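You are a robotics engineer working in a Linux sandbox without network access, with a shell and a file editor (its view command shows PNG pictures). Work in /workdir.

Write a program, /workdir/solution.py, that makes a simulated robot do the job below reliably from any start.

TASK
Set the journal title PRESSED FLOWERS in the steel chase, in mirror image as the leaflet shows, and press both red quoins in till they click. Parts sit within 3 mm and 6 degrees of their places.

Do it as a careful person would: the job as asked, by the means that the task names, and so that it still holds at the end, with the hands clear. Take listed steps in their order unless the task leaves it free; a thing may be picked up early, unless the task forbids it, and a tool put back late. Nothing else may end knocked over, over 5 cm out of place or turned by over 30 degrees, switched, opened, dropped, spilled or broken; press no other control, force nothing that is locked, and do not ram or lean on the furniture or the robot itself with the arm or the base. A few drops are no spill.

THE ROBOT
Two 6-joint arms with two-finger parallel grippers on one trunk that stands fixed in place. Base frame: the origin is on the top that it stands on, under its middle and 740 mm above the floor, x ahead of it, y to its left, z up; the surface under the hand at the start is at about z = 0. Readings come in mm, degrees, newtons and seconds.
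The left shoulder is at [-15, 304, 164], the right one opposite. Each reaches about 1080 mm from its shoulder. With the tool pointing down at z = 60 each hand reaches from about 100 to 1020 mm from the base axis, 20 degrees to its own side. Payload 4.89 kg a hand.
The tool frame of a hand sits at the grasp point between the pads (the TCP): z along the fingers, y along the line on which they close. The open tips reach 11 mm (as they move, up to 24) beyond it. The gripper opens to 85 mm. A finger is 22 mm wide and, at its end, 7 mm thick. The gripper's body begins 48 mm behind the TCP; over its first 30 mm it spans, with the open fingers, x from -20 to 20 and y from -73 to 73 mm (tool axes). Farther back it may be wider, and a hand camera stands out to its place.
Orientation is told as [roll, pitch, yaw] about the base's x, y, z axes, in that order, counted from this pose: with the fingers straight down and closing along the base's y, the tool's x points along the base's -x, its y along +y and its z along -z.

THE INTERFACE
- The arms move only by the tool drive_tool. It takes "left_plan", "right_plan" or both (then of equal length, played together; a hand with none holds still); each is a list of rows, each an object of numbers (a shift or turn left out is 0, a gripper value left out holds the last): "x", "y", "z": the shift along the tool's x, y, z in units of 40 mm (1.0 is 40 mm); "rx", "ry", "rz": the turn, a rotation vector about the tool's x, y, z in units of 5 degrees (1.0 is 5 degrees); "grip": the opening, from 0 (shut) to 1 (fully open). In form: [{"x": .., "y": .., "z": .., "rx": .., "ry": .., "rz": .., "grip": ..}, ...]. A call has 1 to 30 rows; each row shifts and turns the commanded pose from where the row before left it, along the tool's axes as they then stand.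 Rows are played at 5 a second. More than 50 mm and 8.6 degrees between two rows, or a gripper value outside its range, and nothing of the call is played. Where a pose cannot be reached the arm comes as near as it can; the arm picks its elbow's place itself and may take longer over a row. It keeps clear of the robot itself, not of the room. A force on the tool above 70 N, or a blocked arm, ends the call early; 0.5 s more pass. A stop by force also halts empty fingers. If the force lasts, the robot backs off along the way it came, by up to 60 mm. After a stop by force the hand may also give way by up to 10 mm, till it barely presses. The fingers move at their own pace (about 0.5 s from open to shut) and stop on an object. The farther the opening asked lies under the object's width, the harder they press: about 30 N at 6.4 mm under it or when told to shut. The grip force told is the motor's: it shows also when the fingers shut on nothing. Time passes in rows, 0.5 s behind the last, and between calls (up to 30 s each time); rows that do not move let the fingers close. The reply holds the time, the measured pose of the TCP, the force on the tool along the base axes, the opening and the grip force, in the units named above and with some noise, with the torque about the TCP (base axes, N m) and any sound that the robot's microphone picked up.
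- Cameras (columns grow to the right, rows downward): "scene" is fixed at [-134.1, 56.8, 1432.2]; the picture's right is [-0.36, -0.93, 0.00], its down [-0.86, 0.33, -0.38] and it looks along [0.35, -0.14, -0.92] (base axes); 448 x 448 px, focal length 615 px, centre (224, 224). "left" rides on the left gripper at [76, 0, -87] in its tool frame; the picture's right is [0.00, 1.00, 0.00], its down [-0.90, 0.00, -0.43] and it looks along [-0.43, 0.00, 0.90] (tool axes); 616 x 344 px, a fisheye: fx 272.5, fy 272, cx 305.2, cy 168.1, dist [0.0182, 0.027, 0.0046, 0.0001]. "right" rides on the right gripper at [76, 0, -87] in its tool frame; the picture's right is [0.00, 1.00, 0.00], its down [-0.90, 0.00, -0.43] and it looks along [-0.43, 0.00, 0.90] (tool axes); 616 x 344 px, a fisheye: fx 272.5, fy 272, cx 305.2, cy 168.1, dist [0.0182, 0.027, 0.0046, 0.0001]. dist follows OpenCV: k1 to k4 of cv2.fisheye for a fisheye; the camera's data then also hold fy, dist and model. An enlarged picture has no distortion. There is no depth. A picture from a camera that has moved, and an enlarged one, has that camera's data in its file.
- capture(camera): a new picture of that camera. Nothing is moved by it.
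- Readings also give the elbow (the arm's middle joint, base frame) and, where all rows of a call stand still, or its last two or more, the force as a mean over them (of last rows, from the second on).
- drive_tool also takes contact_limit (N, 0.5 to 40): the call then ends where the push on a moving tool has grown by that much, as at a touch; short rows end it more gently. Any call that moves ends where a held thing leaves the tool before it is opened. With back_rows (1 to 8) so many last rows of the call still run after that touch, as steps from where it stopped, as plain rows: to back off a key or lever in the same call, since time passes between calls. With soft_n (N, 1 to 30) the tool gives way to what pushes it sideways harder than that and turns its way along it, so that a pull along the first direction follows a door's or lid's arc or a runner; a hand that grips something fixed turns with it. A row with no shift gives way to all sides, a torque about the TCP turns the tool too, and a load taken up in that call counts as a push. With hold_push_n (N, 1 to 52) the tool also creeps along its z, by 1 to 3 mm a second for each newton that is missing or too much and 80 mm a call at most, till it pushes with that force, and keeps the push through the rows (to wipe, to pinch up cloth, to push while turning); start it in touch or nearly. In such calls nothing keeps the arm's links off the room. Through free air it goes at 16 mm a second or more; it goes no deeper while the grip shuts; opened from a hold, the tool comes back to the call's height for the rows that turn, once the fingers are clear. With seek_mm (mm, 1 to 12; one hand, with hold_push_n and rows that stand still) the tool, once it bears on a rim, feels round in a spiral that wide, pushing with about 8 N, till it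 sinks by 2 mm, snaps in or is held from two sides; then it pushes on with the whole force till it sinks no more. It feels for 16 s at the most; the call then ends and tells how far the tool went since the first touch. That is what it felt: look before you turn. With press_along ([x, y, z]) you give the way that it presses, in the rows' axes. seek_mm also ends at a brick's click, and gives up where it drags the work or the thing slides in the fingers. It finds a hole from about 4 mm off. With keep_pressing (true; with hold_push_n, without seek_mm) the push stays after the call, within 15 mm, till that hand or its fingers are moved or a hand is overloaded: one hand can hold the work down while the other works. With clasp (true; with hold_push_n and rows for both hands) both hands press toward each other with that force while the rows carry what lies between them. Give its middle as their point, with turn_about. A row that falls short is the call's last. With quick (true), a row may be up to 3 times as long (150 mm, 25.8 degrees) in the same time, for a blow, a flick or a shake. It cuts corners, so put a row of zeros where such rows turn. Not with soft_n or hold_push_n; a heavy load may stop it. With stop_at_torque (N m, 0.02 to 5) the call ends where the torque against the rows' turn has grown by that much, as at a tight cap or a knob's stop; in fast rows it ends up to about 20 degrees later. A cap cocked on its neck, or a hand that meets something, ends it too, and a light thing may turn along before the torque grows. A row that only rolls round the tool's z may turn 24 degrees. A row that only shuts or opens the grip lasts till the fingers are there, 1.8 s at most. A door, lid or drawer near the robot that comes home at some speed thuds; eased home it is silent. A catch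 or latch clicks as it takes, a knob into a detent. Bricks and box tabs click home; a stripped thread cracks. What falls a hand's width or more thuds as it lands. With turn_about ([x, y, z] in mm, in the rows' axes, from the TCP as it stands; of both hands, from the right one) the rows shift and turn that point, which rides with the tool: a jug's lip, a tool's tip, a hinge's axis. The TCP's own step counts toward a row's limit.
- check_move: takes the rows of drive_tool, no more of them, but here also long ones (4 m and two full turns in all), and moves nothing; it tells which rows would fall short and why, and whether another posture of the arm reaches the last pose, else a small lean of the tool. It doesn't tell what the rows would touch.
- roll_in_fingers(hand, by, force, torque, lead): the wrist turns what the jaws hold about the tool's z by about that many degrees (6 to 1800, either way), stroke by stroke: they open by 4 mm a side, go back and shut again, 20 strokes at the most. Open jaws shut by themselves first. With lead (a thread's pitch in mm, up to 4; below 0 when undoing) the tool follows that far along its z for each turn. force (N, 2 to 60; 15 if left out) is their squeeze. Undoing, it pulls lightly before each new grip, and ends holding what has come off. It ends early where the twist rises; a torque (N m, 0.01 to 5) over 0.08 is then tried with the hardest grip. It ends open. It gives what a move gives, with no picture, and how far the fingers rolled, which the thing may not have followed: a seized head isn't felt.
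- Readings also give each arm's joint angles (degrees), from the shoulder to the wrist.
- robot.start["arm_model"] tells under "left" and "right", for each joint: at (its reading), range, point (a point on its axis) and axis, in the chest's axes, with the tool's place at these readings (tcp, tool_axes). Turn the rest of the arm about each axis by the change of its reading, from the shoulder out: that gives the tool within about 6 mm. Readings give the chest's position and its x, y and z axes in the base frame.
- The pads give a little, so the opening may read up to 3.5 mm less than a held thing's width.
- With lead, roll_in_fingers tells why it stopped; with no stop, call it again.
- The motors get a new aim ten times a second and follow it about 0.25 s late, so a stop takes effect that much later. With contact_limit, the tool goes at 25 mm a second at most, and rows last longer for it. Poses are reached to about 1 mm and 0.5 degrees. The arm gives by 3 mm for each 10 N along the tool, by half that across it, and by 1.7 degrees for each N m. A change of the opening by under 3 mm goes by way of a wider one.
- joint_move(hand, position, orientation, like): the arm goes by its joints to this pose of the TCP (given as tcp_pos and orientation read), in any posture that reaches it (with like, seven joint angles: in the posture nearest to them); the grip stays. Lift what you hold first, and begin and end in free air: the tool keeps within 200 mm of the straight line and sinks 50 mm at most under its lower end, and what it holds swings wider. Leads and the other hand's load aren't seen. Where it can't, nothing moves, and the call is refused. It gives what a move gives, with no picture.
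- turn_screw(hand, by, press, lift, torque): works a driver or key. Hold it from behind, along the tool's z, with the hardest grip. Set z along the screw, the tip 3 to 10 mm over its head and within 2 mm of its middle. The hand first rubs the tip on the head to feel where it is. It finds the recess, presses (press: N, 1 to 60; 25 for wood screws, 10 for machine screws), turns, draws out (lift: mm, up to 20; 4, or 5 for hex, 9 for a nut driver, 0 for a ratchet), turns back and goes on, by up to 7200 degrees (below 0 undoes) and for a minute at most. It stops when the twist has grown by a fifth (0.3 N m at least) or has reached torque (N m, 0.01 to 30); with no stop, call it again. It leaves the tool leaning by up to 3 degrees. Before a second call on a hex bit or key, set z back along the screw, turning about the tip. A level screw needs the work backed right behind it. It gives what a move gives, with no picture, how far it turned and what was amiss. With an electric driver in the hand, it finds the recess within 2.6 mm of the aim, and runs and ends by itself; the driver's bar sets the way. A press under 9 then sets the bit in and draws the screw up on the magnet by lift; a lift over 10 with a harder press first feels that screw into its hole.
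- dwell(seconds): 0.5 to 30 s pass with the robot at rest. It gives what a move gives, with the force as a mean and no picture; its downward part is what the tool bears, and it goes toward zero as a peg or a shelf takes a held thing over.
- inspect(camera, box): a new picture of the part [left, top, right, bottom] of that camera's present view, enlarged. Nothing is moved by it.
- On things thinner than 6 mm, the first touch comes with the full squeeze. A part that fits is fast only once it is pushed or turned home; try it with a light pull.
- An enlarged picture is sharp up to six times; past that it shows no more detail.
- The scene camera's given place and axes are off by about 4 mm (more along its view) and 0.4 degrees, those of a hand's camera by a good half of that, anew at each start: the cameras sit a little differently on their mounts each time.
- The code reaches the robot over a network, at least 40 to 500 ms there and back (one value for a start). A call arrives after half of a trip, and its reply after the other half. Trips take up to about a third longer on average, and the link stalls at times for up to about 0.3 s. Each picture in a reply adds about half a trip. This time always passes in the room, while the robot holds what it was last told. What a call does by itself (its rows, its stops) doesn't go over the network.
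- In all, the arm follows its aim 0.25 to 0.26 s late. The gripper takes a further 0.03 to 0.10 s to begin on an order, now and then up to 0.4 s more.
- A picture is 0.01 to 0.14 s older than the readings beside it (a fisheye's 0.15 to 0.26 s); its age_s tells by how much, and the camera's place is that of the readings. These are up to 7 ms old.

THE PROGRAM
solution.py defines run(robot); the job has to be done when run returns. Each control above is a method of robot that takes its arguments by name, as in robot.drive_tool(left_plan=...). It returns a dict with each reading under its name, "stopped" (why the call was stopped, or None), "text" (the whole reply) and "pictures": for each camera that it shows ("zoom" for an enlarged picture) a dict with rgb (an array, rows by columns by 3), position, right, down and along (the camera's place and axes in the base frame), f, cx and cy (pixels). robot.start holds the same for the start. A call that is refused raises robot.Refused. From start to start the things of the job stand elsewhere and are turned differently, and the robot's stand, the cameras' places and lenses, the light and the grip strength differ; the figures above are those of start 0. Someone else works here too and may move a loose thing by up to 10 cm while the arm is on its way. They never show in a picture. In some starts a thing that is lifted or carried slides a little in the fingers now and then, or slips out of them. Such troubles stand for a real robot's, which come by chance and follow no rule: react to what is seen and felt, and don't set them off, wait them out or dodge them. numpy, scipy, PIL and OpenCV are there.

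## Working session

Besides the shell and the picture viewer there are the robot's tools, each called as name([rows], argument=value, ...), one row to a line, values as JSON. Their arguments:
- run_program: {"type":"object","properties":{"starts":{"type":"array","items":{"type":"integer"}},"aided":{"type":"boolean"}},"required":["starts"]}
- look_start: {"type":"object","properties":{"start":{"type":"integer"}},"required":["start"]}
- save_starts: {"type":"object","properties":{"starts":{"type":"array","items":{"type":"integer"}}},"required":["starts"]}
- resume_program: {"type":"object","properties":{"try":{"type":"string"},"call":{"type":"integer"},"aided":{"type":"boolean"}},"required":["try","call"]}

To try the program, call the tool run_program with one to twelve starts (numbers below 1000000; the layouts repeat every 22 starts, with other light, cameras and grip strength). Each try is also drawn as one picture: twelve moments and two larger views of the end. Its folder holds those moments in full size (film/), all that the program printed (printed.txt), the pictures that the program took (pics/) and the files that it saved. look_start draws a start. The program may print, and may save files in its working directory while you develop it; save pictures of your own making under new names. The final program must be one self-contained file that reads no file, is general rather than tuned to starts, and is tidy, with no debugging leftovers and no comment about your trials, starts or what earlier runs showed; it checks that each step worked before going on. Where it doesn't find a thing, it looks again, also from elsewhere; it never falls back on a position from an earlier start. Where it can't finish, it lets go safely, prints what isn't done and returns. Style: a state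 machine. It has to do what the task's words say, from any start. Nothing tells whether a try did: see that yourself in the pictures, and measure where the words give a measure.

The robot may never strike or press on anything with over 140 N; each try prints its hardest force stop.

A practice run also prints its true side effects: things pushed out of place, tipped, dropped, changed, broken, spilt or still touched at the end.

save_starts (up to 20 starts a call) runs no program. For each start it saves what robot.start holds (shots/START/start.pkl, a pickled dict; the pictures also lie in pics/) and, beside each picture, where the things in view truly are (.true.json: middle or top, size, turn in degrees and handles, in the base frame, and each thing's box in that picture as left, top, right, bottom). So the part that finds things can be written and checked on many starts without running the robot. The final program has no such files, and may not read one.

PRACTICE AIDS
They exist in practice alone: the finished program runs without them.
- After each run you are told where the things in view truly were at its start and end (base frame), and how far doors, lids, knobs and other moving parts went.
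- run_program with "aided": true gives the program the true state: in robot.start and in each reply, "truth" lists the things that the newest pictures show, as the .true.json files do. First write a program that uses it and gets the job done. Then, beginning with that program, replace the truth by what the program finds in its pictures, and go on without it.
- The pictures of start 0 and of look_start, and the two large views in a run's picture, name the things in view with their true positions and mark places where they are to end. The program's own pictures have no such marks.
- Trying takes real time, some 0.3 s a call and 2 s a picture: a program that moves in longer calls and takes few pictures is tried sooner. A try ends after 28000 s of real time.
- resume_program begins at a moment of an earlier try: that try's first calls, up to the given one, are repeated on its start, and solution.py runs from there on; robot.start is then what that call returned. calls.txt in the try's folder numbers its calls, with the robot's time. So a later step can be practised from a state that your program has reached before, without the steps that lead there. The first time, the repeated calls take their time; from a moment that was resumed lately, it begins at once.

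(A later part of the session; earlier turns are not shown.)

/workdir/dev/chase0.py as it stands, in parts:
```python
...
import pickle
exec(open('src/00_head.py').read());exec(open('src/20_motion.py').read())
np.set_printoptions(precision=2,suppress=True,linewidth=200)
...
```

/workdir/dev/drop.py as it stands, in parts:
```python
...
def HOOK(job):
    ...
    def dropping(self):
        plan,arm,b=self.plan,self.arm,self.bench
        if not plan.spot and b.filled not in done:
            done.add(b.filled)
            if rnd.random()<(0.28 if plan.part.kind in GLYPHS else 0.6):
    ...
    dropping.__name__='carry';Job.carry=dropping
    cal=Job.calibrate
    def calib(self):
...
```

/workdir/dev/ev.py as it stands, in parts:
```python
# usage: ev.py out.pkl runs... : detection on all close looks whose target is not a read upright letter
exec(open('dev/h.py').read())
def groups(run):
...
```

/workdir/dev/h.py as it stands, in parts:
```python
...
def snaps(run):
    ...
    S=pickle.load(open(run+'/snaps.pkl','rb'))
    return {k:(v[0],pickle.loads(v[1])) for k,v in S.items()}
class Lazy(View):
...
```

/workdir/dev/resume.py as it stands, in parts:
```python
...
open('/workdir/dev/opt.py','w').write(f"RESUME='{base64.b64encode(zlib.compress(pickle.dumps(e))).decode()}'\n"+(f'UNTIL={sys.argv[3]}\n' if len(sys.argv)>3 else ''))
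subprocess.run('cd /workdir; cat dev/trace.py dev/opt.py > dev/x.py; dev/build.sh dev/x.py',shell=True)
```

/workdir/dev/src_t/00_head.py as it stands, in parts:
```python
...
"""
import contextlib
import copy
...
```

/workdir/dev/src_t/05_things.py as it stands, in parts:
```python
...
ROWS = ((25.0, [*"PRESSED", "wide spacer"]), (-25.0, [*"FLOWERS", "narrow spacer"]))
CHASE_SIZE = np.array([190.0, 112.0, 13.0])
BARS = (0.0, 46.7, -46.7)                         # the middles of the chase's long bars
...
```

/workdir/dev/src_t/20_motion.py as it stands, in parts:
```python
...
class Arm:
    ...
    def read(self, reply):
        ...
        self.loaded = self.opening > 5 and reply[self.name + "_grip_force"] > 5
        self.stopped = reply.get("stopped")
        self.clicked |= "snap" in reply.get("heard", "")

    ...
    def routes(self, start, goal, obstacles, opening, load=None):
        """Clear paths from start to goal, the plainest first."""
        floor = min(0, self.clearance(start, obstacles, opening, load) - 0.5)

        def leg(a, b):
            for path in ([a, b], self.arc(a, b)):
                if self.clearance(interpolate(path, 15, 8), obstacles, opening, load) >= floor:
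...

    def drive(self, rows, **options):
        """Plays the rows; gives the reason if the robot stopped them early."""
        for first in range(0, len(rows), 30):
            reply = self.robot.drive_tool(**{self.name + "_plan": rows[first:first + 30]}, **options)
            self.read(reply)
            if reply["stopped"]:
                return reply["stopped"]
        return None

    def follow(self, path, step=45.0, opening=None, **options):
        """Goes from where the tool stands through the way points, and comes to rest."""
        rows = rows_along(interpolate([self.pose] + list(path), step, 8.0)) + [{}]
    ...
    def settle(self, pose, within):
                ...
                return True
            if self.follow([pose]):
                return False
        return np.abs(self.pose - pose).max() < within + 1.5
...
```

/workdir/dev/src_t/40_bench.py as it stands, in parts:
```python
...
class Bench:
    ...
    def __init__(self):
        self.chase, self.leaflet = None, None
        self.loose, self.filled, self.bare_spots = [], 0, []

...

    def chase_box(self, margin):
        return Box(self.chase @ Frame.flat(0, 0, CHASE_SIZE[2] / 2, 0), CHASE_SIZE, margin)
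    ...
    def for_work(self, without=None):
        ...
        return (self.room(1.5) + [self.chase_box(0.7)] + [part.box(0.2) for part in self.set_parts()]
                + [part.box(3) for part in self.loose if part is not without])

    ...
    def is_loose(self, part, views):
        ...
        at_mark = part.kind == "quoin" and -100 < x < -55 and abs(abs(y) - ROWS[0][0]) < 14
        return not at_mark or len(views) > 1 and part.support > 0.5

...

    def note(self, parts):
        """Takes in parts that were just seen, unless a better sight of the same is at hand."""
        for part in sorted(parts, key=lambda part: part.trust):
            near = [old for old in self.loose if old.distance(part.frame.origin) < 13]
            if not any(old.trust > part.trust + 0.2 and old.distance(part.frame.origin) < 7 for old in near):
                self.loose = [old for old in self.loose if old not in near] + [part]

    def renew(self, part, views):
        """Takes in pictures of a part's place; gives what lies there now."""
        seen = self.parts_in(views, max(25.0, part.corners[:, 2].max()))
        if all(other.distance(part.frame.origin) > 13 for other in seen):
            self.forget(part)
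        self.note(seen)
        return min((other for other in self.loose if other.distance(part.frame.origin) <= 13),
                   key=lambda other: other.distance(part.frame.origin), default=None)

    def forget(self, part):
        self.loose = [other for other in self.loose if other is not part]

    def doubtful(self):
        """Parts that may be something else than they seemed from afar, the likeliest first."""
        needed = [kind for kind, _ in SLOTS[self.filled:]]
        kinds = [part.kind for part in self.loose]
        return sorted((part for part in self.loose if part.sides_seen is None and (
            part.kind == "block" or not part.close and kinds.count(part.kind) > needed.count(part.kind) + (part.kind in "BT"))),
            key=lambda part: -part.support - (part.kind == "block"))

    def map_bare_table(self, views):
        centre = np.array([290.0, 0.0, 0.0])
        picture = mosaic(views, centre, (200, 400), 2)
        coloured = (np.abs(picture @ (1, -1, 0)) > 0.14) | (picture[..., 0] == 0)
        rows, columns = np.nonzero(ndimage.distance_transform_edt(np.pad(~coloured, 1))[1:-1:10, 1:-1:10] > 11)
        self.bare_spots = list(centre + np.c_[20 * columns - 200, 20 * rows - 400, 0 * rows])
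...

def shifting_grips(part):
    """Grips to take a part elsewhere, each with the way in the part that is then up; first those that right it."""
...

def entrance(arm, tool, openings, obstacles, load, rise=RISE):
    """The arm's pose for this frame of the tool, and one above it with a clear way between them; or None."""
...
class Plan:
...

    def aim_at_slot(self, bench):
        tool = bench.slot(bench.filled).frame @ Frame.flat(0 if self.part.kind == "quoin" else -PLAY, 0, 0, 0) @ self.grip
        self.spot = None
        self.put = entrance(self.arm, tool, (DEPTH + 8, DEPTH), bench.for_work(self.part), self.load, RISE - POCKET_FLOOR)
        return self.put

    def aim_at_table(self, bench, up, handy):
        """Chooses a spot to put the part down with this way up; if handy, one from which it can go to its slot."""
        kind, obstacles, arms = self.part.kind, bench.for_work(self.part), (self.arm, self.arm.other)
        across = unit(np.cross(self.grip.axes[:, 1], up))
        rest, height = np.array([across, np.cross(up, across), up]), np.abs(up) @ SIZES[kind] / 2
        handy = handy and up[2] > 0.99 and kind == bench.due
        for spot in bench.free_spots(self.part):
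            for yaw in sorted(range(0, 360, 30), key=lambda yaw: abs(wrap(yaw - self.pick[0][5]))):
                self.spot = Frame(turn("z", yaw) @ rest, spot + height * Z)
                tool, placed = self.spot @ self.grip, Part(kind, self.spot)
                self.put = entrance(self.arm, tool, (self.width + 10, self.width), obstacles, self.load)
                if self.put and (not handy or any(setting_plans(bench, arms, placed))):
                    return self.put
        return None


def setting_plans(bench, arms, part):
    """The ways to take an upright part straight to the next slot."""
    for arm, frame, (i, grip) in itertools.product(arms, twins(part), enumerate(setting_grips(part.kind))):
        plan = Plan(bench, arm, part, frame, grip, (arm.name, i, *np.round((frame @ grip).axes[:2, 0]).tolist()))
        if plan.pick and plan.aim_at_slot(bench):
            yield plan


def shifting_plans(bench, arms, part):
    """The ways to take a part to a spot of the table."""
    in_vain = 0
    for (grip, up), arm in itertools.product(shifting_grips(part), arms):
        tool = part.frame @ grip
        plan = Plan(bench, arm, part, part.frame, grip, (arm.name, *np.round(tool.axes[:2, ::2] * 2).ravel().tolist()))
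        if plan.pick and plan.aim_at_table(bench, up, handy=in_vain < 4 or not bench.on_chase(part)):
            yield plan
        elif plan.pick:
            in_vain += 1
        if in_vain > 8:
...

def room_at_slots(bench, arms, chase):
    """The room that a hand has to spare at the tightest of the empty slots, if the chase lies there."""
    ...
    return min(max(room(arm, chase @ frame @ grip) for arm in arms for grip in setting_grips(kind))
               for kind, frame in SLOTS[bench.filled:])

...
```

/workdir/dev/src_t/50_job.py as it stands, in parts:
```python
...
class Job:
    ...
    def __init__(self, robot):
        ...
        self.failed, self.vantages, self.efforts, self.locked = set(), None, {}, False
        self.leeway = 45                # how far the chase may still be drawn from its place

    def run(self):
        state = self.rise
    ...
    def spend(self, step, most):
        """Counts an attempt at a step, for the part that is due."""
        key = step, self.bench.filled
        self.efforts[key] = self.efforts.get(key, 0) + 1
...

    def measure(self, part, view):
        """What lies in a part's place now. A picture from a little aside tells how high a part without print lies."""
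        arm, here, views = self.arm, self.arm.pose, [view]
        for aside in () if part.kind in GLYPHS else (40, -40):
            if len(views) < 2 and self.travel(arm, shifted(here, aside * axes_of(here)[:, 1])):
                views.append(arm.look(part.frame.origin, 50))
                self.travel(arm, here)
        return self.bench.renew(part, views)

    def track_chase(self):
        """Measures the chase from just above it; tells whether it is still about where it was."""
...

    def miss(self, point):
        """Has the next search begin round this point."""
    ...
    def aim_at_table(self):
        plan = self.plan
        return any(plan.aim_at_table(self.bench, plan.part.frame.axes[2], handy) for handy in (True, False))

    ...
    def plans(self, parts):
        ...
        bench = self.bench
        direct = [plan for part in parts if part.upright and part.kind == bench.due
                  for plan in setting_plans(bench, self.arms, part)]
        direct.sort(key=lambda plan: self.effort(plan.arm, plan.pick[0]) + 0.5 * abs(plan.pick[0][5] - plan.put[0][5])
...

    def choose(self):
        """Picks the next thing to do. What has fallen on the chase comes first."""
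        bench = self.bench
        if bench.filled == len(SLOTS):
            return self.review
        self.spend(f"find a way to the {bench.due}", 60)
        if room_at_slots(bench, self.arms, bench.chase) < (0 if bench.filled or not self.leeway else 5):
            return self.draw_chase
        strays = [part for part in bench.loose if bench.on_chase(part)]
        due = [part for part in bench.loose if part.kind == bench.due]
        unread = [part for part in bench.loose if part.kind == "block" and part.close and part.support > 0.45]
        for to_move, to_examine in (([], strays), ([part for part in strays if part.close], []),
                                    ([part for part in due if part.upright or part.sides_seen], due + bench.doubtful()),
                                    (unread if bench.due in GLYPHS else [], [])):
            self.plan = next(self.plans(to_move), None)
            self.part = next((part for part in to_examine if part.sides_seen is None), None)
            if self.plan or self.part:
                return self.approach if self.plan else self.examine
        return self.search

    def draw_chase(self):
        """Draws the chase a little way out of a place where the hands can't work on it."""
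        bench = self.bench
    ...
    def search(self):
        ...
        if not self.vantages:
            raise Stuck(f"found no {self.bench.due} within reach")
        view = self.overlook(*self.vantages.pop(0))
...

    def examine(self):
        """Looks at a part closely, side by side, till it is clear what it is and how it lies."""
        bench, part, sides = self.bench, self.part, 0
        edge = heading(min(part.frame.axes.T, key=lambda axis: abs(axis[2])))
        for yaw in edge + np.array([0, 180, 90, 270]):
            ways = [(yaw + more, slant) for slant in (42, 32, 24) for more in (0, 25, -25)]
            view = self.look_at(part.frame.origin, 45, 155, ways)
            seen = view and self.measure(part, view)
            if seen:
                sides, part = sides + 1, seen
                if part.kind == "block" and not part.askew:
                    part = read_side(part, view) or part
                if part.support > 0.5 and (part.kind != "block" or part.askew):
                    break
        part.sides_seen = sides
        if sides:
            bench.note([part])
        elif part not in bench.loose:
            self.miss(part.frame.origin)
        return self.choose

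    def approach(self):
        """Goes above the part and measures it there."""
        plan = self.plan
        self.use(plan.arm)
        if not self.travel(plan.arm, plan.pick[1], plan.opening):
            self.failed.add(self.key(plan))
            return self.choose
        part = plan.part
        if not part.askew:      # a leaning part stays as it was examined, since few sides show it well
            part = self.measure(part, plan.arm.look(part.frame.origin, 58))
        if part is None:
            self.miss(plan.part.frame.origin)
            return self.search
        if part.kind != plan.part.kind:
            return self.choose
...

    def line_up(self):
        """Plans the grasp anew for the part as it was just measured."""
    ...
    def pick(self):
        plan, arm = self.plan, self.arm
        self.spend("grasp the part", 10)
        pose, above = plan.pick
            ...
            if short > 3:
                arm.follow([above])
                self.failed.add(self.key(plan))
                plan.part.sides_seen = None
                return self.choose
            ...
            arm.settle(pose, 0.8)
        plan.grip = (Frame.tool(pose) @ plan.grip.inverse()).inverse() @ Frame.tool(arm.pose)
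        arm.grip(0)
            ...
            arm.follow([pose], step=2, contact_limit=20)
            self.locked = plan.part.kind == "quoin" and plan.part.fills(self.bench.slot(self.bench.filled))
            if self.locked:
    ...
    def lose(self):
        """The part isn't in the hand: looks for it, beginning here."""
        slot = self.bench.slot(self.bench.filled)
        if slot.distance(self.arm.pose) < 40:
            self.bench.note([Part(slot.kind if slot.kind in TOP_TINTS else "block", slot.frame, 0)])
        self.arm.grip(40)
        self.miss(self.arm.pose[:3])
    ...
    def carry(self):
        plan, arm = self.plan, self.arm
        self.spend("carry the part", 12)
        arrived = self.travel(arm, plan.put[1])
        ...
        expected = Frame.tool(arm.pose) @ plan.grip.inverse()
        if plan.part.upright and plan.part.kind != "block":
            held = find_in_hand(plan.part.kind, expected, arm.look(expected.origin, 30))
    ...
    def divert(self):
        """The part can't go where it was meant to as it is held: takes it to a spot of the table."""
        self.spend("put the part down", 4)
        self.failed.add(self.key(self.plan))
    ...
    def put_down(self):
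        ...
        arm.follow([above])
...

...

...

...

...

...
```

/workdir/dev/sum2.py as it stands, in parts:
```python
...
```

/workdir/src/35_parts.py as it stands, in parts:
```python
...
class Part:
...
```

```bash
cd /workdir; python3 - <<'E'
exec(open('dev/ed.py').read())
# ---- motion
f='src/20_motion.py'
sub(f,'''        self.stopped = reply.get("stopped")
''','''        self.force = np.linalg.norm(reply[self.name + "_ft_force"])
        self.stopped = bool(reply.get("stopped"))
''')
between(f,'    def drive(self, rows','    def follow(','''    def drive(self, rows, **options):
        """Plays the rows; tells whether the tool was stopped, or has met something at their very end."""
        limit = self.force + options.get("contact_limit", np.inf) + 1.5
        for first in range(0, len(rows), 30):
            self.read(self.robot.drive_tool(**{self.name + "_plan": rows[first:first + 30]}, **options))
            self.stopped |= self.force > limit
            if self.stopped:
                break
        return self.stopped

''')
sub(f,'''            if self.follow([pose]):
                return False''','''            if self.follow([pose], contact_limit=6):
                return False''')
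sub(f,'''        floor = min(0, self.clearance(start, obstacles, opening, load) - 0.5)
''','''        floor = min(0, self.clearance(start, obstacles, opening, load) - 0.5)
        if self.clearance(goal, obstacles, opening, load) < floor:
            return
''')
# ---- parts
f='src/35_parts.py'
between(f,'    @property\n    def trust','    def box(','''    @property
    def trust(self):
        return self.support + 0.5 * (not self.unread) + 0.3 * self.close

''')
sub(f,'''    """A letter, spacer or quoin as last seen; a "block" is a letter whose face hasn't been read."""''','''    """A letter, spacer or quoin as last seen."""''')
sub(f,'''@functools.lru_cache(maxsize=None)
def letter_stamps''','''def refit(part, views, floors):
    """The part measured anew, if it still lies as it did; a fallen letter is measured as a plain block."""
    kind = part.kind
    if kind in GLYPHS and not part.upright:
        kind = min(BLOCKS, key=lambda block: abs(BLOCKS[block] - WIDTHS[part.kind]))
    found = fit_resting(kind, part.frame, views, floors)
    found.kind = part.kind
    return found if found.support > 0.6 else None


@functools.lru_cache(maxsize=None)
def letter_stamps''')
# ---- bench
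f='src/40_bench.py'
between(f,'        self.loose, self.filled','    def chase_box','''        self.loose, self.bare_spots = [], []
        self.empty = list(range(len(SLOTS)))        # the slots that are still to be filled

    @property
    def due(self):
        """The next part, where it is to stand."""
        return self.slot(self.empty[0])

    def slot(self, index):
        return Part(SLOTS[index][0], self.chase @ SLOTS[index][1])

    def filled(self):
        return [i for i in range(len(SLOTS)) if i not in self.empty]

    def set_parts(self):
        return [self.slot(i) for i in self.filled()]

    def suspect(self, index):
        """Notes that something may lie in or at this slot."""
        slot = self.slot(index)
        self.note([Part(slot.kind if slot.kind in TOP_TINTS else "block", slot.frame, 0)])

    def reopen(self, index):
        """Counts a slot and those behind it as empty again, unless their row is locked."""
        behind = [i for i in self.filled() if i >= index and SLOTS[i][1].origin[1] == SLOTS[index][1].origin[1]]
        if all(SLOTS[i][0] != "quoin" for i in behind):
            self.empty = sorted(self.empty + behind)
            for i in behind:
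                self.suspect(i)

''')
sub(f,'+ [part.box(3) for part in self.loose if part is not without])','+ [part.box(1 if self.on_chase(part) else 3) for part in self.loose if part is not without])')
sub(f,'''        return not at_mark or len(views) > 1 and part.support > 0.5''','''        return not at_mark or self.due.kind == "quoin" and len(views) > 1 and part.support > 0.65''')
between(f,'    def note(self','    def forget(','''    def note(self, parts):
        """Takes in parts that were just seen, unless a better sight of the same is at hand."""
        for part in sorted(parts, key=lambda part: part.trust):
            near = [old for old in self.loose if old.distance(part.frame.origin) < 13]
            same = [old for old in near if old.distance(part.frame.origin) < 7]
            if not any(old.trust + 0.3 * bool(old.sides_seen) > part.trust + 0.2 for old in same):
                self.loose = [old for old in self.loose if old not in near] + [part]

    def renew(self, part, views):
        """Takes in pictures of a part's place; gives what lies there now, which is rather the same than not."""
        seen, floors = self.parts_in(views, max(25.0, part.corners[:, 2].max())), self.floors_at(part.frame.origin)
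        found = min((other for other in seen if other.distance(part.frame.origin) < 13),
                    key=lambda other: other.distance(part.frame.origin), default=None)
        self.forget(part)
        self.note([other for other in seen if other is not found])
        if floors and part.support and not part.askew and not (found and found.kind in GLYPHS):
            same = refit(part, views, floors)
            if same and self.is_loose(same, views) and not (found and found.support > same.support + 0.08):
                found, same.sides_seen = same, part.sides_seen
        if found:
            self.replace(found)
        return found

    def replace(self, part):
        self.loose = [other for other in self.loose if other.distance(part.frame.origin) > 11] + [part]

''')
between(f,'    def doubtful(','    def map_bare','''    def doubtful(self):
        """Parts that may be something else than they seemed from afar, the likeliest first."""
        spare = collections.Counter(part.kind for part in self.loose)
        spare.subtract([SLOTS[i][0] for i in self.empty] + list(DECOYS))
        return sorted((part for part in self.loose if part.unread or not part.close and spare[part.kind] > 0),
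                      key=lambda part: -part.support - part.unread)

    def fallen(self):
        """Letters that may turn out to be the next one once they are stood up."""
        return [part for part in self.loose if part.sides_seen and part.support > 0.6
                and (part.unread or part.kind in GLYPHS and part.kind not in DECOYS and not part.upright)]

''')
between(f,'def shifting_grips(','def entrance(','''def table_grip(part, closing, toward, new_up, lean, higher=0.0, aside=0.0):
    """A grip whose hand leans toward a side, with the tips clear of the table both now and with new_up up."""
    up, size = part.up, SIZES[part.kind]
    back = math.cos(math.radians(lean)) * up + math.sin(math.radians(lean)) * toward
    tips = (higher - 3 * part.askew) * up + aside * toward
    for axis in (up, new_up):
        corner = tips @ axis + np.abs(axis) @ size / 2 - PAD_HALF_WIDTH * abs(np.cross(back, closing) @ axis)
        tips = tips + axis * max(0, 3 - corner)
    return grip_frame(closing, back, tips, np.abs(closing) @ size), new_up


def righting_grips(part):
    """Grips that give a fallen part a quarter turn toward upright, each with the way in the part that is then up."""
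    if part.askew or part.unread and part.sides_seen != 4:
        better = []
    elif part.unread or part.up[2] < 0:
        better = part.sides
    else:
        better = [] if part.upright else [Z, -Z] if "spacer" in part.kind else [Z]
    return [table_grip(part, way * np.cross(part.up, new_up), new_up, new_up, lean)
            for lean in (45, 35, 55, 25, 65) for new_up in better for way in (1, -1)]


def level_grips(part):
    """Grips to take a part elsewhere as it lies, the plainest first."""
    variants = itertools.product((0, 12, -12, 24, -24, 34, -34, 44, -44), (0, 4.5, 8), (0, 6, -6))
    for variant in sorted(variants, key=lambda variant: np.abs(variant) @ (1, 3, 2)):
        for closing in part.sides:
            yield table_grip(part, closing, np.cross(closing, part.up), part.up, *variant)


''')
between(f,'    def aim_at_slot(','def room_at_slots','''    def aim_at_slot(self, bench):
        tool = bench.due.frame @ Frame.flat(0 if self.part.kind == "quoin" else -PLAY, 0, 0, 0) @ self.grip
        self.spot = None
        self.put = entrance(self.arm, tool, (DEPTH + 8, DEPTH), bench.for_work(self.part), self.load, RISE - POCKET_FLOOR)
        return self.put

    def aim_at_table(self, bench, up, handy):
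        """Chooses a spot to put the part down with this way up; if handy, one where its next step can be done."""
        kind, obstacles, arms = self.part.kind, bench.for_work(self.part), (self.arm, self.arm.other)
        across = unit(np.cross(self.grip.axes[:, 1], up))
        rest, height = np.array([across, np.cross(up, across), up]), np.abs(up) @ SIZES[kind] / 2
        for spot in bench.free_spots(self.part):
            for yaw in sorted(range(0, 360, 30), key=lambda yaw: abs(wrap(yaw - self.pick[0][5]))):
                self.spot = Frame(turn("z", yaw) @ rest, spot + height * Z)
                self.put = entrance(self.arm, self.spot @ self.grip, (self.width + 10, self.width), obstacles, self.load)
                if self.put and (not handy or can_go_on(bench, arms, self.part, self.spot)):
                    return self.put
        return None


def setting_plans(bench, arms, part):
    """The ways to take an upright part straight to the next slot."""
    for arm, frame, (i, grip) in itertools.product(arms, twins(part), enumerate(setting_grips(part.kind))):
        plan = Plan(bench, arm, part, frame, grip, (arm.name, i, *np.round((frame @ grip).axes[:2, 0]).tolist()))
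        if plan.pick and plan.aim_at_slot(bench):
            yield plan


def can_go_on(bench, arms, part, frame):
    """Whether a part that is put down with this frame can be set or stood up from there, if it has to be."""
    placed, bench = copy.copy(part), copy.copy(bench)
    placed.frame = frame
    bench.forget(part)
    if placed.upright and placed.kind == bench.due.kind:
        return any(setting_plans(bench, arms, placed))
    grips = righting_grips(placed)[:12]
    return not grips or any(Plan(bench, arm, placed, frame, grip, None).pick for grip, _ in grips for arm in arms)


def shifting_plans(bench, arms, part):
    """The ways to take a part to a spot of the table, first those that right it."""
    in_vain = 0
    for (grip, up), arm in ((way, arm) for way in itertools.chain(righting_grips(part), level_grips(part)) for arm in arms):
        tool = part.frame @ grip
        plan = Plan(bench, arm, part, part.frame, grip, (arm.name, *np.round(tool.axes[:2, ::2] * 2).ravel().tolist()))
        if plan.pick and plan.aim_at_table(bench, up, handy=in_vain < 5):
            yield plan
        elif plan.pick:
            in_vain += 1
        if in_vain > 9:
            return


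''')
sub(f,'for kind, frame in SLOTS[bench.filled:])','for kind, frame in (SLOTS[i] for i in bench.empty))')
sub('src/35_parts.py','''    @property
    def unread(self):''','''    @property
    def up(self):
        """The way in the part that points up."""
        return self.frame.axes[2] if self.askew else np.round(self.frame.axes[2])

    @property
    def sides(self):
        """The four level ways in the part that are nearest to the normals of its faces."""
        normals = sorted(np.vstack([np.eye(3), -np.eye(3)]), key=lambda normal: abs(normal @ self.up))
        return [unit(normal - (normal @ self.up) * self.up) for normal in normals[:4]]

    @property
    def unread(self):''')
sub('src/00_head.py','import contextlib','import collections\nimport contextlib')
sub('src/05_things.py','CHASE_SIZE = np','DECOYS = ("B", "T")\nCHASE_SIZE = np')
# ---- job
f='src/50_job.py'
sub(f,'''        self.leeway = 45                # how far the chase may still be drawn from its place
''','''        self.leeway = 45                # how far the chase may still be drawn from its place
        self.disturbed = False          # whether the set rows may have been pushed since they were last seen
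''')
sub(f,'key = step, self.bench.filled','key = step, tuple(self.bench.empty[:1])')
between(f,'    def measure(','    def track_chase','''    def measure(self, part, view):
        """What lies in a part's place now. A picture from a little aside tells how high a part without print lies."""
        arm, here, views = self.arm, self.arm.pose, [view]
        for aside in () if part.upright and part.kind in GLYPHS else ((35, 35), (35, -35), (0, 45), (0, -45)):
            if len(views) < 2 and self.travel(arm, shifted(here, turn("z", here[5]) @ (*aside, 3))):
                views.append(arm.look(part.frame.origin, 50))
                self.travel(arm, here)
        return self.bench.renew(part, views)

''')
sub(f,'plan.aim_at_table(self.bench, plan.part.frame.axes[2], handy)','plan.aim_at_table(self.bench, plan.part.up, handy)')
sub(f,'part.upright and part.kind == bench.due\n','part.upright and part.kind == bench.due.kind\n')
between(f,'    def choose(','    def draw_chase','''    def choose(self):
        """Picks the next thing to do. What has fallen on the chase comes first."""
        bench = self.bench
        strays = [part for part in bench.loose if bench.on_chase(part)]
        if not bench.empty or self.disturbed and not strays:
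            return self.review
        self.spend(f"find a way to the {bench.due.kind}", 80)
        if room_at_slots(bench, self.arms, bench.chase) < (0 if bench.filled() or not self.leeway else 5):
            return self.draw_chase
        self.disturbed |= bool(strays)
        due = [part for part in bench.loose if part.kind == bench.due.kind]
        for to_move, to_examine in (([], [part for part in strays if part.vague or not part.close]),
                                    (strays, strays),
                                    ([part for part in due if part.sides_seen or not part.askew], due + bench.doubtful()),
                                    (bench.fallen() if bench.due.kind in GLYPHS else [], [])):
            self.plan = next(self.plans(to_move), None)
            self.part = next((part for part in to_examine if part.sides_seen is None), None)
            if self.plan or self.part:
                return self.approach if self.plan else self.examine
        return self.search

''')
sub(f,'found no {self.bench.due} within','found no {self.bench.due.kind} within')
between(f,'    def examine(','    def line_up(','''    def examine(self):
        """Looks at a part closely, side by side, till it is clear what it is and how it lies."""
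        part, sights, blanks = self.part, [], 0
        for yaw in heading(part.frame.axes @ part.sides[0]) + np.array([0, 180, 90, 270]):
            ways = [(yaw + more, slant) for slant in (42, 32, 24) for more in (0, 25, -25)]
            view = self.look_at(part.frame.origin, 45, 155, ways)
            seen = view and self.measure(part, view)
            if seen:
                sights.append(seen.unread and not seen.askew and read_side(seen, view) or seen)
                part = max(sights, key=lambda sight: sight.trust)
            blanks += bool(view) and not sights
            if blanks > 1 or sights and part.support > 0.7 and (part.askew or not part.unread):
                break
        part.sides_seen = len(sights)
        if sights:
            self.bench.replace(part)
        else:
            self.bench.forget(part)
        return self.choose

    def approach(self):
        """Goes above the part and measures it there."""
        plan = self.plan
        self.use(plan.arm)
        arrived, self.part = self.travel(plan.arm, plan.pick[1], plan.opening), plan.part
        if arrived and not plan.part.askew:     # a leaning part stays as it was examined, since few sides show it well
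            self.part = self.measure(plan.part, plan.arm.look(plan.part.frame.origin, 58))
        if arrived and self.part and self.part.kind == plan.part.kind and self.part.close:
            return self.line_up
        self.failed.add(self.key(plan))
        if self.part is None:
            self.miss(plan.part.frame.origin)
        return self.choose if self.part else self.search

''')
between(f,'        self.spend("grasp the part", 10)','        plan.grip = (Frame','''        self.spend("grasp the part", 18)
        pose, above = plan.pick
        arm.follow([above], opening=plan.opening)
        if not arm.follow([pose], step=5, contact_limit=6):
            arm.settle(pose, 0.8)
        if np.linalg.norm(arm.pose[:3] - pose[:3]) > 3:
            arm.follow([above])
            self.failed.add(self.key(plan))
            plan.part.sides_seen = None
            return self.choose
        if arm.stopped:
            arm.follow([shifted(arm.pose, 2 * Z)])
''')
sub(f,'plan.part.fills(self.bench.slot(self.bench.filled))','plan.part.fills(self.bench.due)')
between(f,'        slot = self.bench.slot(self.bench.filled)\n        if slot.distance','        self.arm.grip(40)','''        if self.bench.due.distance(self.arm.pose) < 40:
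            self.bench.suspect(self.bench.empty[0])
''')
sub(f,'self.spend("carry the part", 12)','self.spend("carry the part", 24)')
sub(f,'if plan.part.upright and plan.part.kind != "block":','if plan.part.upright and not plan.part.unread:')
sub(f,'self.spend("put the part down", 4)','self.spend("put the part down", 6)')
sub(f,'''        if not arm.follow([shifted(pose, 4 * Z)], step=4, contact_limit=4):
            arm.follow([shifted(pose, -4 * Z)], step=1, contact_limit=3)''','''        if not arm.follow([shifted(pose, (TRAY_FLOOR + 3) * Z)], step=5, contact_limit=4):
            arm.follow([shifted(pose, -5 * Z)], step=1, contact_limit=3)''')
sub(f,'''        self.spend("lower the part into the chase", 8)
''','')
sub(f,'''            arm.follow([above])
            return self.carry
        return self.press if''','''            return self.back_out
        return self.press if''')
sub(f,'''    def close_up(self):''','''    def back_out(self):
        """The part hasn't gone in: aims anew, and every third time puts it down to see what is amiss."""
        self.arm.follow([self.plan.put[1]])
        if self.spend("get the part into the chase", 9) % 3:
            return self.carry
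        self.disturbed = True
        return self.divert

    def close_up(self):''')
sub(f,'self.locked = bool(arm.follow([above], step=1, contact_limit=6)) and self.holds()','self.locked = arm.follow([above], step=1, contact_limit=6) and self.holds()')
sub(f,'return self.carry if self.holds() and not self.locked else self.release','return self.back_out if self.holds() and not self.locked else self.release')
between(f,'        bench, slot = self.bench, self.bench.slot(self.bench.filled)','    def give_up(','''        bench, slot = self.bench, self.bench.due
        self.part = find_in_slot(slot, bench.slot(bench.empty[0] - 1), self.arm.look(slot.frame.origin, 45))
        if self.part is None:
            return self.lose
        if not self.part.fills(slot) or slot.kind == "quoin" and not self.locked:
            bench.replace(self.part)
            return self.line_up
        bench.loose = [part for part in bench.loose if slot.distance(part.frame.origin) > 7]
        bench.empty.pop(0)
        self.failed = set()
        self.miss(bench.chase.origin)
        return self.review if slot.kind == "narrow spacer" else self.choose

    def review(self):
        """Looks over what is set, from another side if need be; what is out of place is to be set again."""
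        bench, unseen = self.bench, self.bench.filled()
        for yaw in bench.chase.yaw + np.array([90, -90, 0]):
            ways = [(yaw + more, slant) for slant in (0, 15, 28) for more in (0, 40, -40)]
            view = self.look_at(bench.chase(CHASE_SIZE * Z), 112, 185, ways) if unseen else None
            if view:
                bench.chase = fit("chase", bench.chase, [view], (5, 2, 1))[0]
                unseen = [i for i in unseen if not is_set(bench.slot(i), view)]
        self.disturbed, self.amiss = False, unseen
        if not bench.empty:
            return self.finish
        if unseen and self.repairs:
            self.repairs -= 1
            for index in unseen:
                bench.reopen(index)
            self.efforts = {}
        return self.choose

    # ----- ending

    def finish(self):
        self.travel(self.arm, self.arm.park)
        print("Not done: not seen in place:" if self.amiss else "Done.", ", ".join(SLOTS[i][0] for i in self.amiss))

''')
sub(f,'''since they were last seen
''','''since they were last seen
        self.amiss, self.repairs = [], 3    # the slots that then looked wrong, and how often that may yet be mended
''')
sub(f,'", ".join(kind for kind, _ in SLOTS[self.bench.filled:])','", ".join(SLOTS[i][0] for i in self.bench.empty)')
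# ---- dev tools
sub('dev/trace.py','f=b.filled;','f=(b.empty+[18])[0];')
sub('dev/trace.py','and b.filled>=','and f>=')
sub('dev/trace.py',"print('END filled',job.bench.filled,","print('END filled',len(job.bench.filled()),")
sub('dev/trace.py',"or p.kind=='block')","or p.unread)")
sub('dev/trace.py',"            if n=='draw_chase'","            if n=='review': x=f'amiss {job.amiss} empty {b.empty}'\n            if n=='draw_chase'")
sub('dev/trace.py',"if o['stopped'] or extra or keys:","extra=[l for l in extra if not l.startswith('stops so')];keys=[q for q in keys if not q.startswith('stops so')]\n                if o['stopped'] or extra or keys or np.linalg.norm(s.F[a])>8:")
sub('dev/sum2.py',"review='R',","review='R',back_out='B',finish='',")
sub('dev/sum2.py',".replace('Q','') not in('alPcLV','R')",".replace('Q','').replace('R','') not in('alPcLV','')")
sub('dev/h.py',"    return {k:(v[0],pickle.loads(v[1])) for k,v in S.items()}","""    S={k:(v[0],pickle.loads(v[1])) for k,v in S.items()}
    for _,j in S.values():
        if 'filled' in j.bench.__dict__ and hasattr(Bench,'filled'): j.bench.empty=list(range(j.bench.__dict__.pop('filled'),18))
    return S""")
between('dev/drop.py','    cal=Job.calibrate',None,'')
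sub('dev/drop.py','b.filled not in done','b.empty[0] not in done');sub('dev/drop.py','done.add(b.filled)','done.add(b.empty[0])')
E
dev/build.sh; grep -n "filled\b" src/*.py | cut -c1-140; cat dev/d?.log; ls -la dev/d?.pkl; pgrep -f ev2
```

```text
src/40_bench.py:25:        self.empty = list(range(len(SLOTS)))        # the slots that are still to be filled
src/40_bench.py:35:    def filled(self):
src/40_bench.py:39:        return [self.slot(i) for i in self.filled()]
src/40_bench.py:48:        behind = [i for i in self.filled() if i >= index and SLOTS[i][1].origin[1] == SLOTS[index][1].origin[1]]
src/50_job.py:195:        if room_at_slots(bench, self.arms, bench.chase) < (0 if bench.filled() or not self.leeway else 5):
src/50_job.py:460:        bench, unseen = self.bench, self.bench.filled()
-rw-r--r-- 1 agent agent 299774 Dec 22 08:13 dev/d1.pkl
-rw-r--r-- 1 agent agent 317931 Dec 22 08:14 dev/d2.pkl
6891
6893
```

```bash
cd /workdir; python3 - <<'E'
exec(open('dev/ed.py').read())
f='src/50_job.py'
between(f,'        bench, unseen = self.bench, self.bench.filled()','    # ----- ending','''        bench, looks = self.bench, 0
        self.disturbed, self.amiss = True, bench.filled()
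        for yaw in bench.chase.yaw + np.array([90, -90, 0]):
            ways = [(yaw + more, slant) for slant in (0, 15, 28) for more in (0, 40, -40)]
            view = self.look_at(bench.chase(CHASE_SIZE * Z), 112, 185, ways) if self.amiss else None
            if view and not self.fit_chase(view):
                return self.refind_chase
            if view:
                looks, self.amiss = looks + 1, [i for i in self.amiss if not is_set(bench.slot(i), view)]
        self.disturbed = False
        if self.amiss and looks > 1 and self.repairs:
            self.repairs, self.efforts = self.repairs - 1, {}
            for index in self.amiss:
                bench.reopen(index)
        return self.choose if bench.empty else self.finish

''')
between(f,'    def track_chase','    def miss(','''    def fit_chase(self, view):
        """Measures the chase; tells whether it is still about where it was."""
        chase, support = fit("chase", self.bench.chase, [view], (5, 2, 1))
        if support > 0.4:
            self.bench.chase = chase
        return support > 0.4

    def track_chase(self):
        """The same from just above it."""
        tool, load = Frame.tool(self.arm.pose), self.load(self.arm)
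        view = self.arm.look(tool((45, 0, 60)), 125)
        return self.fit_chase(view if load is None else view.without(tool(load)))

''')
sub(f,'''        if not self.arm.loaded:
            return self.lose
        return self.carry if''','''        if not self.arm.loaded:
            return self.choose
        return self.carry if''')
between('src/40_bench.py','        return [part for part in self.loose if part.sides_seen and part.support > 0.6','    def map_bare','''        return [part for part in self.loose if part.support > 0.6 and (
            part.sides_seen if part.unread else part.kind in GLYPHS and part.kind not in DECOYS and not part.upright)]

''')
E
dev/build.sh; cat > dev/t22.py <<'E'
# held and in-slot checks for plain parts, review checks
exec(open('dev/h.py').read())
H=[];V=[];R=[]
for r in sys.argv[1:]:
    for v in looks(r):
        j=v.job;b=j.bench;f=(b.empty+[18])[0] if b else 0
        if v.state=='carry' and j.plan.part.kind in TOP_TINTS and j.plan.part.upright:
            e=v.tool@j.plan.grip.inverse();p=find_in_hand(j.plan.part.kind,e,v);d=v.tool.axes.T@(p.frame.origin-e.origin);a=Rotation.from_matrix(v.tool.axes.T@p.frame.axes@e.axes.T@v.tool.axes).as_rotvec(degrees=True)
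            H.append((p.kind,p.support,*d,a[1]))
            if p.support<.75 or np.abs(d).max()>2 or abs(a[1])>3: print('held',r[5:],v.n,p.kind,f'{p.support:.2f}',d.round(1),a.round(1))
        if v.state=='verify' and f in (6,7,14,15) and v.scale(b.due.frame.origin)>3.2:
            s=b.slot(f|1);k=b.slot((f|1)-1);views=[v.without(k.corners)]
            fits=[fit(s.kind,s.frame@Frame.flat(-x,0,0,0),views) for x in (0,3,6)];p=Part(s.kind,*max(fits,key=lambda f:f[1]))
            V.append((f,p.support,top_colour(p,v),*(s.frame.inverse()@p.frame).origin[:2]))
        if v.state=='review':
            c,s=fit('chase',b.chase,[v],(5,2,1));b.chase=c;R.append((r[10:],round(float(s),2),[i for i in b.filled() if not is_set(b.slot(i),v)]))
        v.drop()
for k in TOP_TINTS: print(k,np.percentile([h[1:] for h in H if h[0]==k],[0,10,50,90,100],axis=0).T.round(2).tolist())
for f in (6,7,14,15): print(f,np.percentile([h[1:] for h in V if h[0]==f],[0,10,50,90,100],axis=0).T.round(2).tolist())
print(R)
E
sleep 200; pgrep -f ev2; timeout 380 python3 dev/t22.py runs/025_* runs/023_*
```

```text
6891
6893
held 025_start44 581 quoin 0.94 [-0.4 -0.3  0.4] [ 0.   3.  -0.2]
held 025_start47 514 quoin 0.92 [-0.1 -0.6 -0.5] [-0.   4.2  0. ]
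held 025_start47 541 quoin 0.91 [ 0.2  0.1 -0.6] [-0.   3.2 -0.3]
held 025_start50 513 quoin 0.90 [ 0.6  0.3 -0.5] [-0.   3.5  0.3]
held 025_start50 571 quoin 0.91 [ 0.3 -0.5 -0.9] [-0.   3.7 -0.1]
held 025_start51 531 quoin 0.81 [ 2.2  0.3 -3.3] [ 0.  -1.5 -0.6]
held 025_start51 560 quoin 0.92 [ 0.9 -0.3 -1. ] [-0.   3.9 -0.3]
held 025_start52 668 narrow spacer 0.82 [ 2.1 -0.1 -3.9] [ 0.  -2.8 -0.9]
held 025_start52 727 quoin 0.92 [ 1.1 -0.2 -0.7] [-0.   3.2  0.1]
held 025_start56 278 wide spacer 0.90 [-1.5 -0.3  3.3] [-0.   6.  -0.3]
held 025_start56 320 wide spacer 0.91 [-2.3  0.1  2.5] [-0.   6.  -0.4]
held 025_start56 721 quoin 0.72 [-1.  -0.8  0.1] [-0.  -0.6 -0.8]
held 025_start56 731 quoin 0.75 [ 0.5 -0.1  0.2] [-0.  -4.6  0. ]
held 025_start56 739 quoin 0.74 [-0.2  0.1  1. ] [-0.  -4.3 -0.3]
held 025_start56 749 quoin 0.75 [ 0.4 -0.1  0.5] [-0.  -4.5 -0.3]
held 025_start56 758 quoin 0.74 [0.2 0.1 0.3] [-0.  -4.5 -0.4]
held 025_start56 766 quoin 0.74 [ 0.2 -0.2  0.5] [-0.  -4.3 -0.3]
held 025_start56 776 quoin 0.75 [0.2 0.1 1.1] [-0.  -4.5 -0.2]
held 025_start56 790 quoin 0.78 [ 0.1 -0.1  0.1] [ 0.  -5.9  0.5]
held 025_start56 797 quoin 0.78 [0.4 0.1 0.8] [ 0.  -4.4  0. ]
held 025_start60 256 wide spacer 0.73 [ 0.7 -0.3 -1.6] [ 0.  -0.3 -0.4]
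held 025_start60 477 narrow spacer 0.77 [ 2.3  0.1 -3. ] [-0.  -2.6  0.5]
held 025_start64 413 narrow spacer 0.86 [ 1.  -0.2 -2.5] [-0.   1.7  0.1]
held 025_start64 507 quoin 0.95 [0.2 0.4 0.8] [-0.   3.6  0.1]
held 023_start11 573 quoin 0.93 [ 0.8  0.1 -0.4] [-0.   3.3 -0.1]
held 023_start15 620 quoin 0.89 [-0.4 -0.1  4. ] [0.  1.3 0.1]
held 023_start15 649 quoin 0.85 [-0.7  0.5  5.2] [-0.   1.4  0.2]Traceback (most recent call last):
  File "/workdir/dev/t22.py", line 5, in <module>
    for v in looks(r):
             ~~~~~^^^
  File "<string>", line 49, in looks
  File "<string>", line 31, in snaps
FileNotFoundError: [Errno 2] No such file or directory: 'runs/023_start16/snaps.pkl'
```

```bash
cd /workdir; cat > dev/th.py <<'E'
# th.py run:n,... held fits
exec(open('dev/h.py').read());ims=[]
for a in sys.argv[1:]:
    r,ns=a.split(':');L=looks('runs/'+r.replace('_','_start'))
    for n in ns.split(','):
        v=min(L,key=lambda v:abs(v.n-int(n)));j=v.job;e=v.tool@j.plan.grip.inverse();p=find_in_hand(j.plan.part.kind,e,v)
        im=np.clip(v.rgb[...,::-1]*1.3,0,255).astype(np.uint8);im=cv2.addWeighted(im,.6,np.maximum(im,draw(v,[(p.kind,p.frame)])),.4,0);t=Trace(p.kind,p.frame,v,.7,True);m=t.misses(p.frame)
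        for q,e in zip(t.pixels,m): cv2.circle(im,tuple(np.round(q).astype(int).tolist()),1,(0,255,0) if abs(e)<.2 else (255,255,255) if e>0 else (255,80,0),-1)
        im=im[158:458,158:458].copy();cv2.putText(im,f'{r} {v.n} {p.support:.2f}',(3,15),0,.5,(0,255,255),1);ims.append(im)
sheet(ims,4,1)
E
python3 dev/th.py 025_47:514 025_51:531,560 025_56:721,274,278 025_52:668 025_60:256,477 025_64:413 023_15:649 025_44:581
```

```text
(no output)
```

View /workdir/dev/v.png

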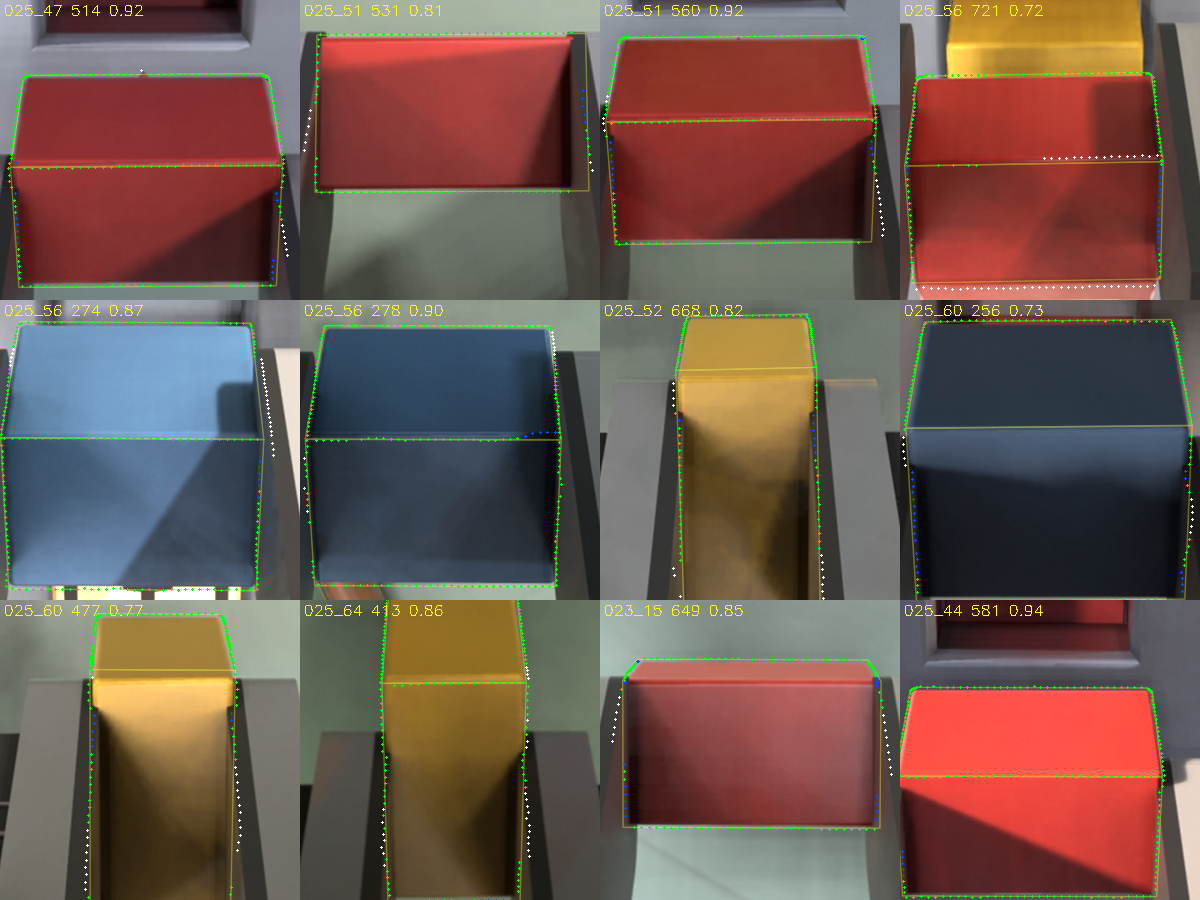

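```bash
cd /workdir; ls; ls dev | head -100; wc -l src/*.py; ps aux | grep python | head
```

```text
dev
pics
runs
shots
solution.py
src
start0
B.pkl
base.py
build.sh
chase0.py
cmp.py
collect.py
colors.py
crop.py
d1.log
d1.pkl
d2.log
d2.pkl
dbg_start16.pkl
dbg_start36.pkl
dbg_start37.pkl
dbg_start39.pkl
dbg_start7.pkl
dbg_start8.pkl
dbg_start9.pkl
det_start16.png
det_start36.png
det_start37.png
det_start39.png
det_start7.png
det_start8.png
det_start9.png
dev.sh
drop.py
ed.py
ev.py
ev2.py
exp1.py
glyphs.py
h.py
kin.py
ls.py
m0.png
m1.png
m2.png
m2.py
m3.png
mg.py
mkglyph.py
montage.py
n1.pkl
n2.pkl
o1.pkl
opt.py
raw.py
rect.py
reg.py
resume.py
show.py
src_019
src_023b
src_024
src_t
stat.py
sum.py
sum2.py
t.py
t1.py
t10.py
t11.py
t12.py
t13.py
t14.py
t15.py
t16.py
t17.py
t18.py
t19.py
t2.py
t20.py
t21.py
t22.py
t3.py
t4.py
t5.py
t6.py
t6b.py
t7.py
t8.py
t9.py
th.py
tops.pkl
tp.py
tr.py
trace.py
v.png
v.py
v2.png
x.py
   27 src/00_head.py
   24 src/05_things.py
   36 src/10_glyphs.py
  301 src/20_motion.py
  288 src/30_vision.py
  259 src/35_parts.py
  325 src/40_bench.py
  501 src/50_job.py
 1761 total
agent     6992  0.0  0.0   4320  2656 ?        S    08:23   0:00 grep python
```

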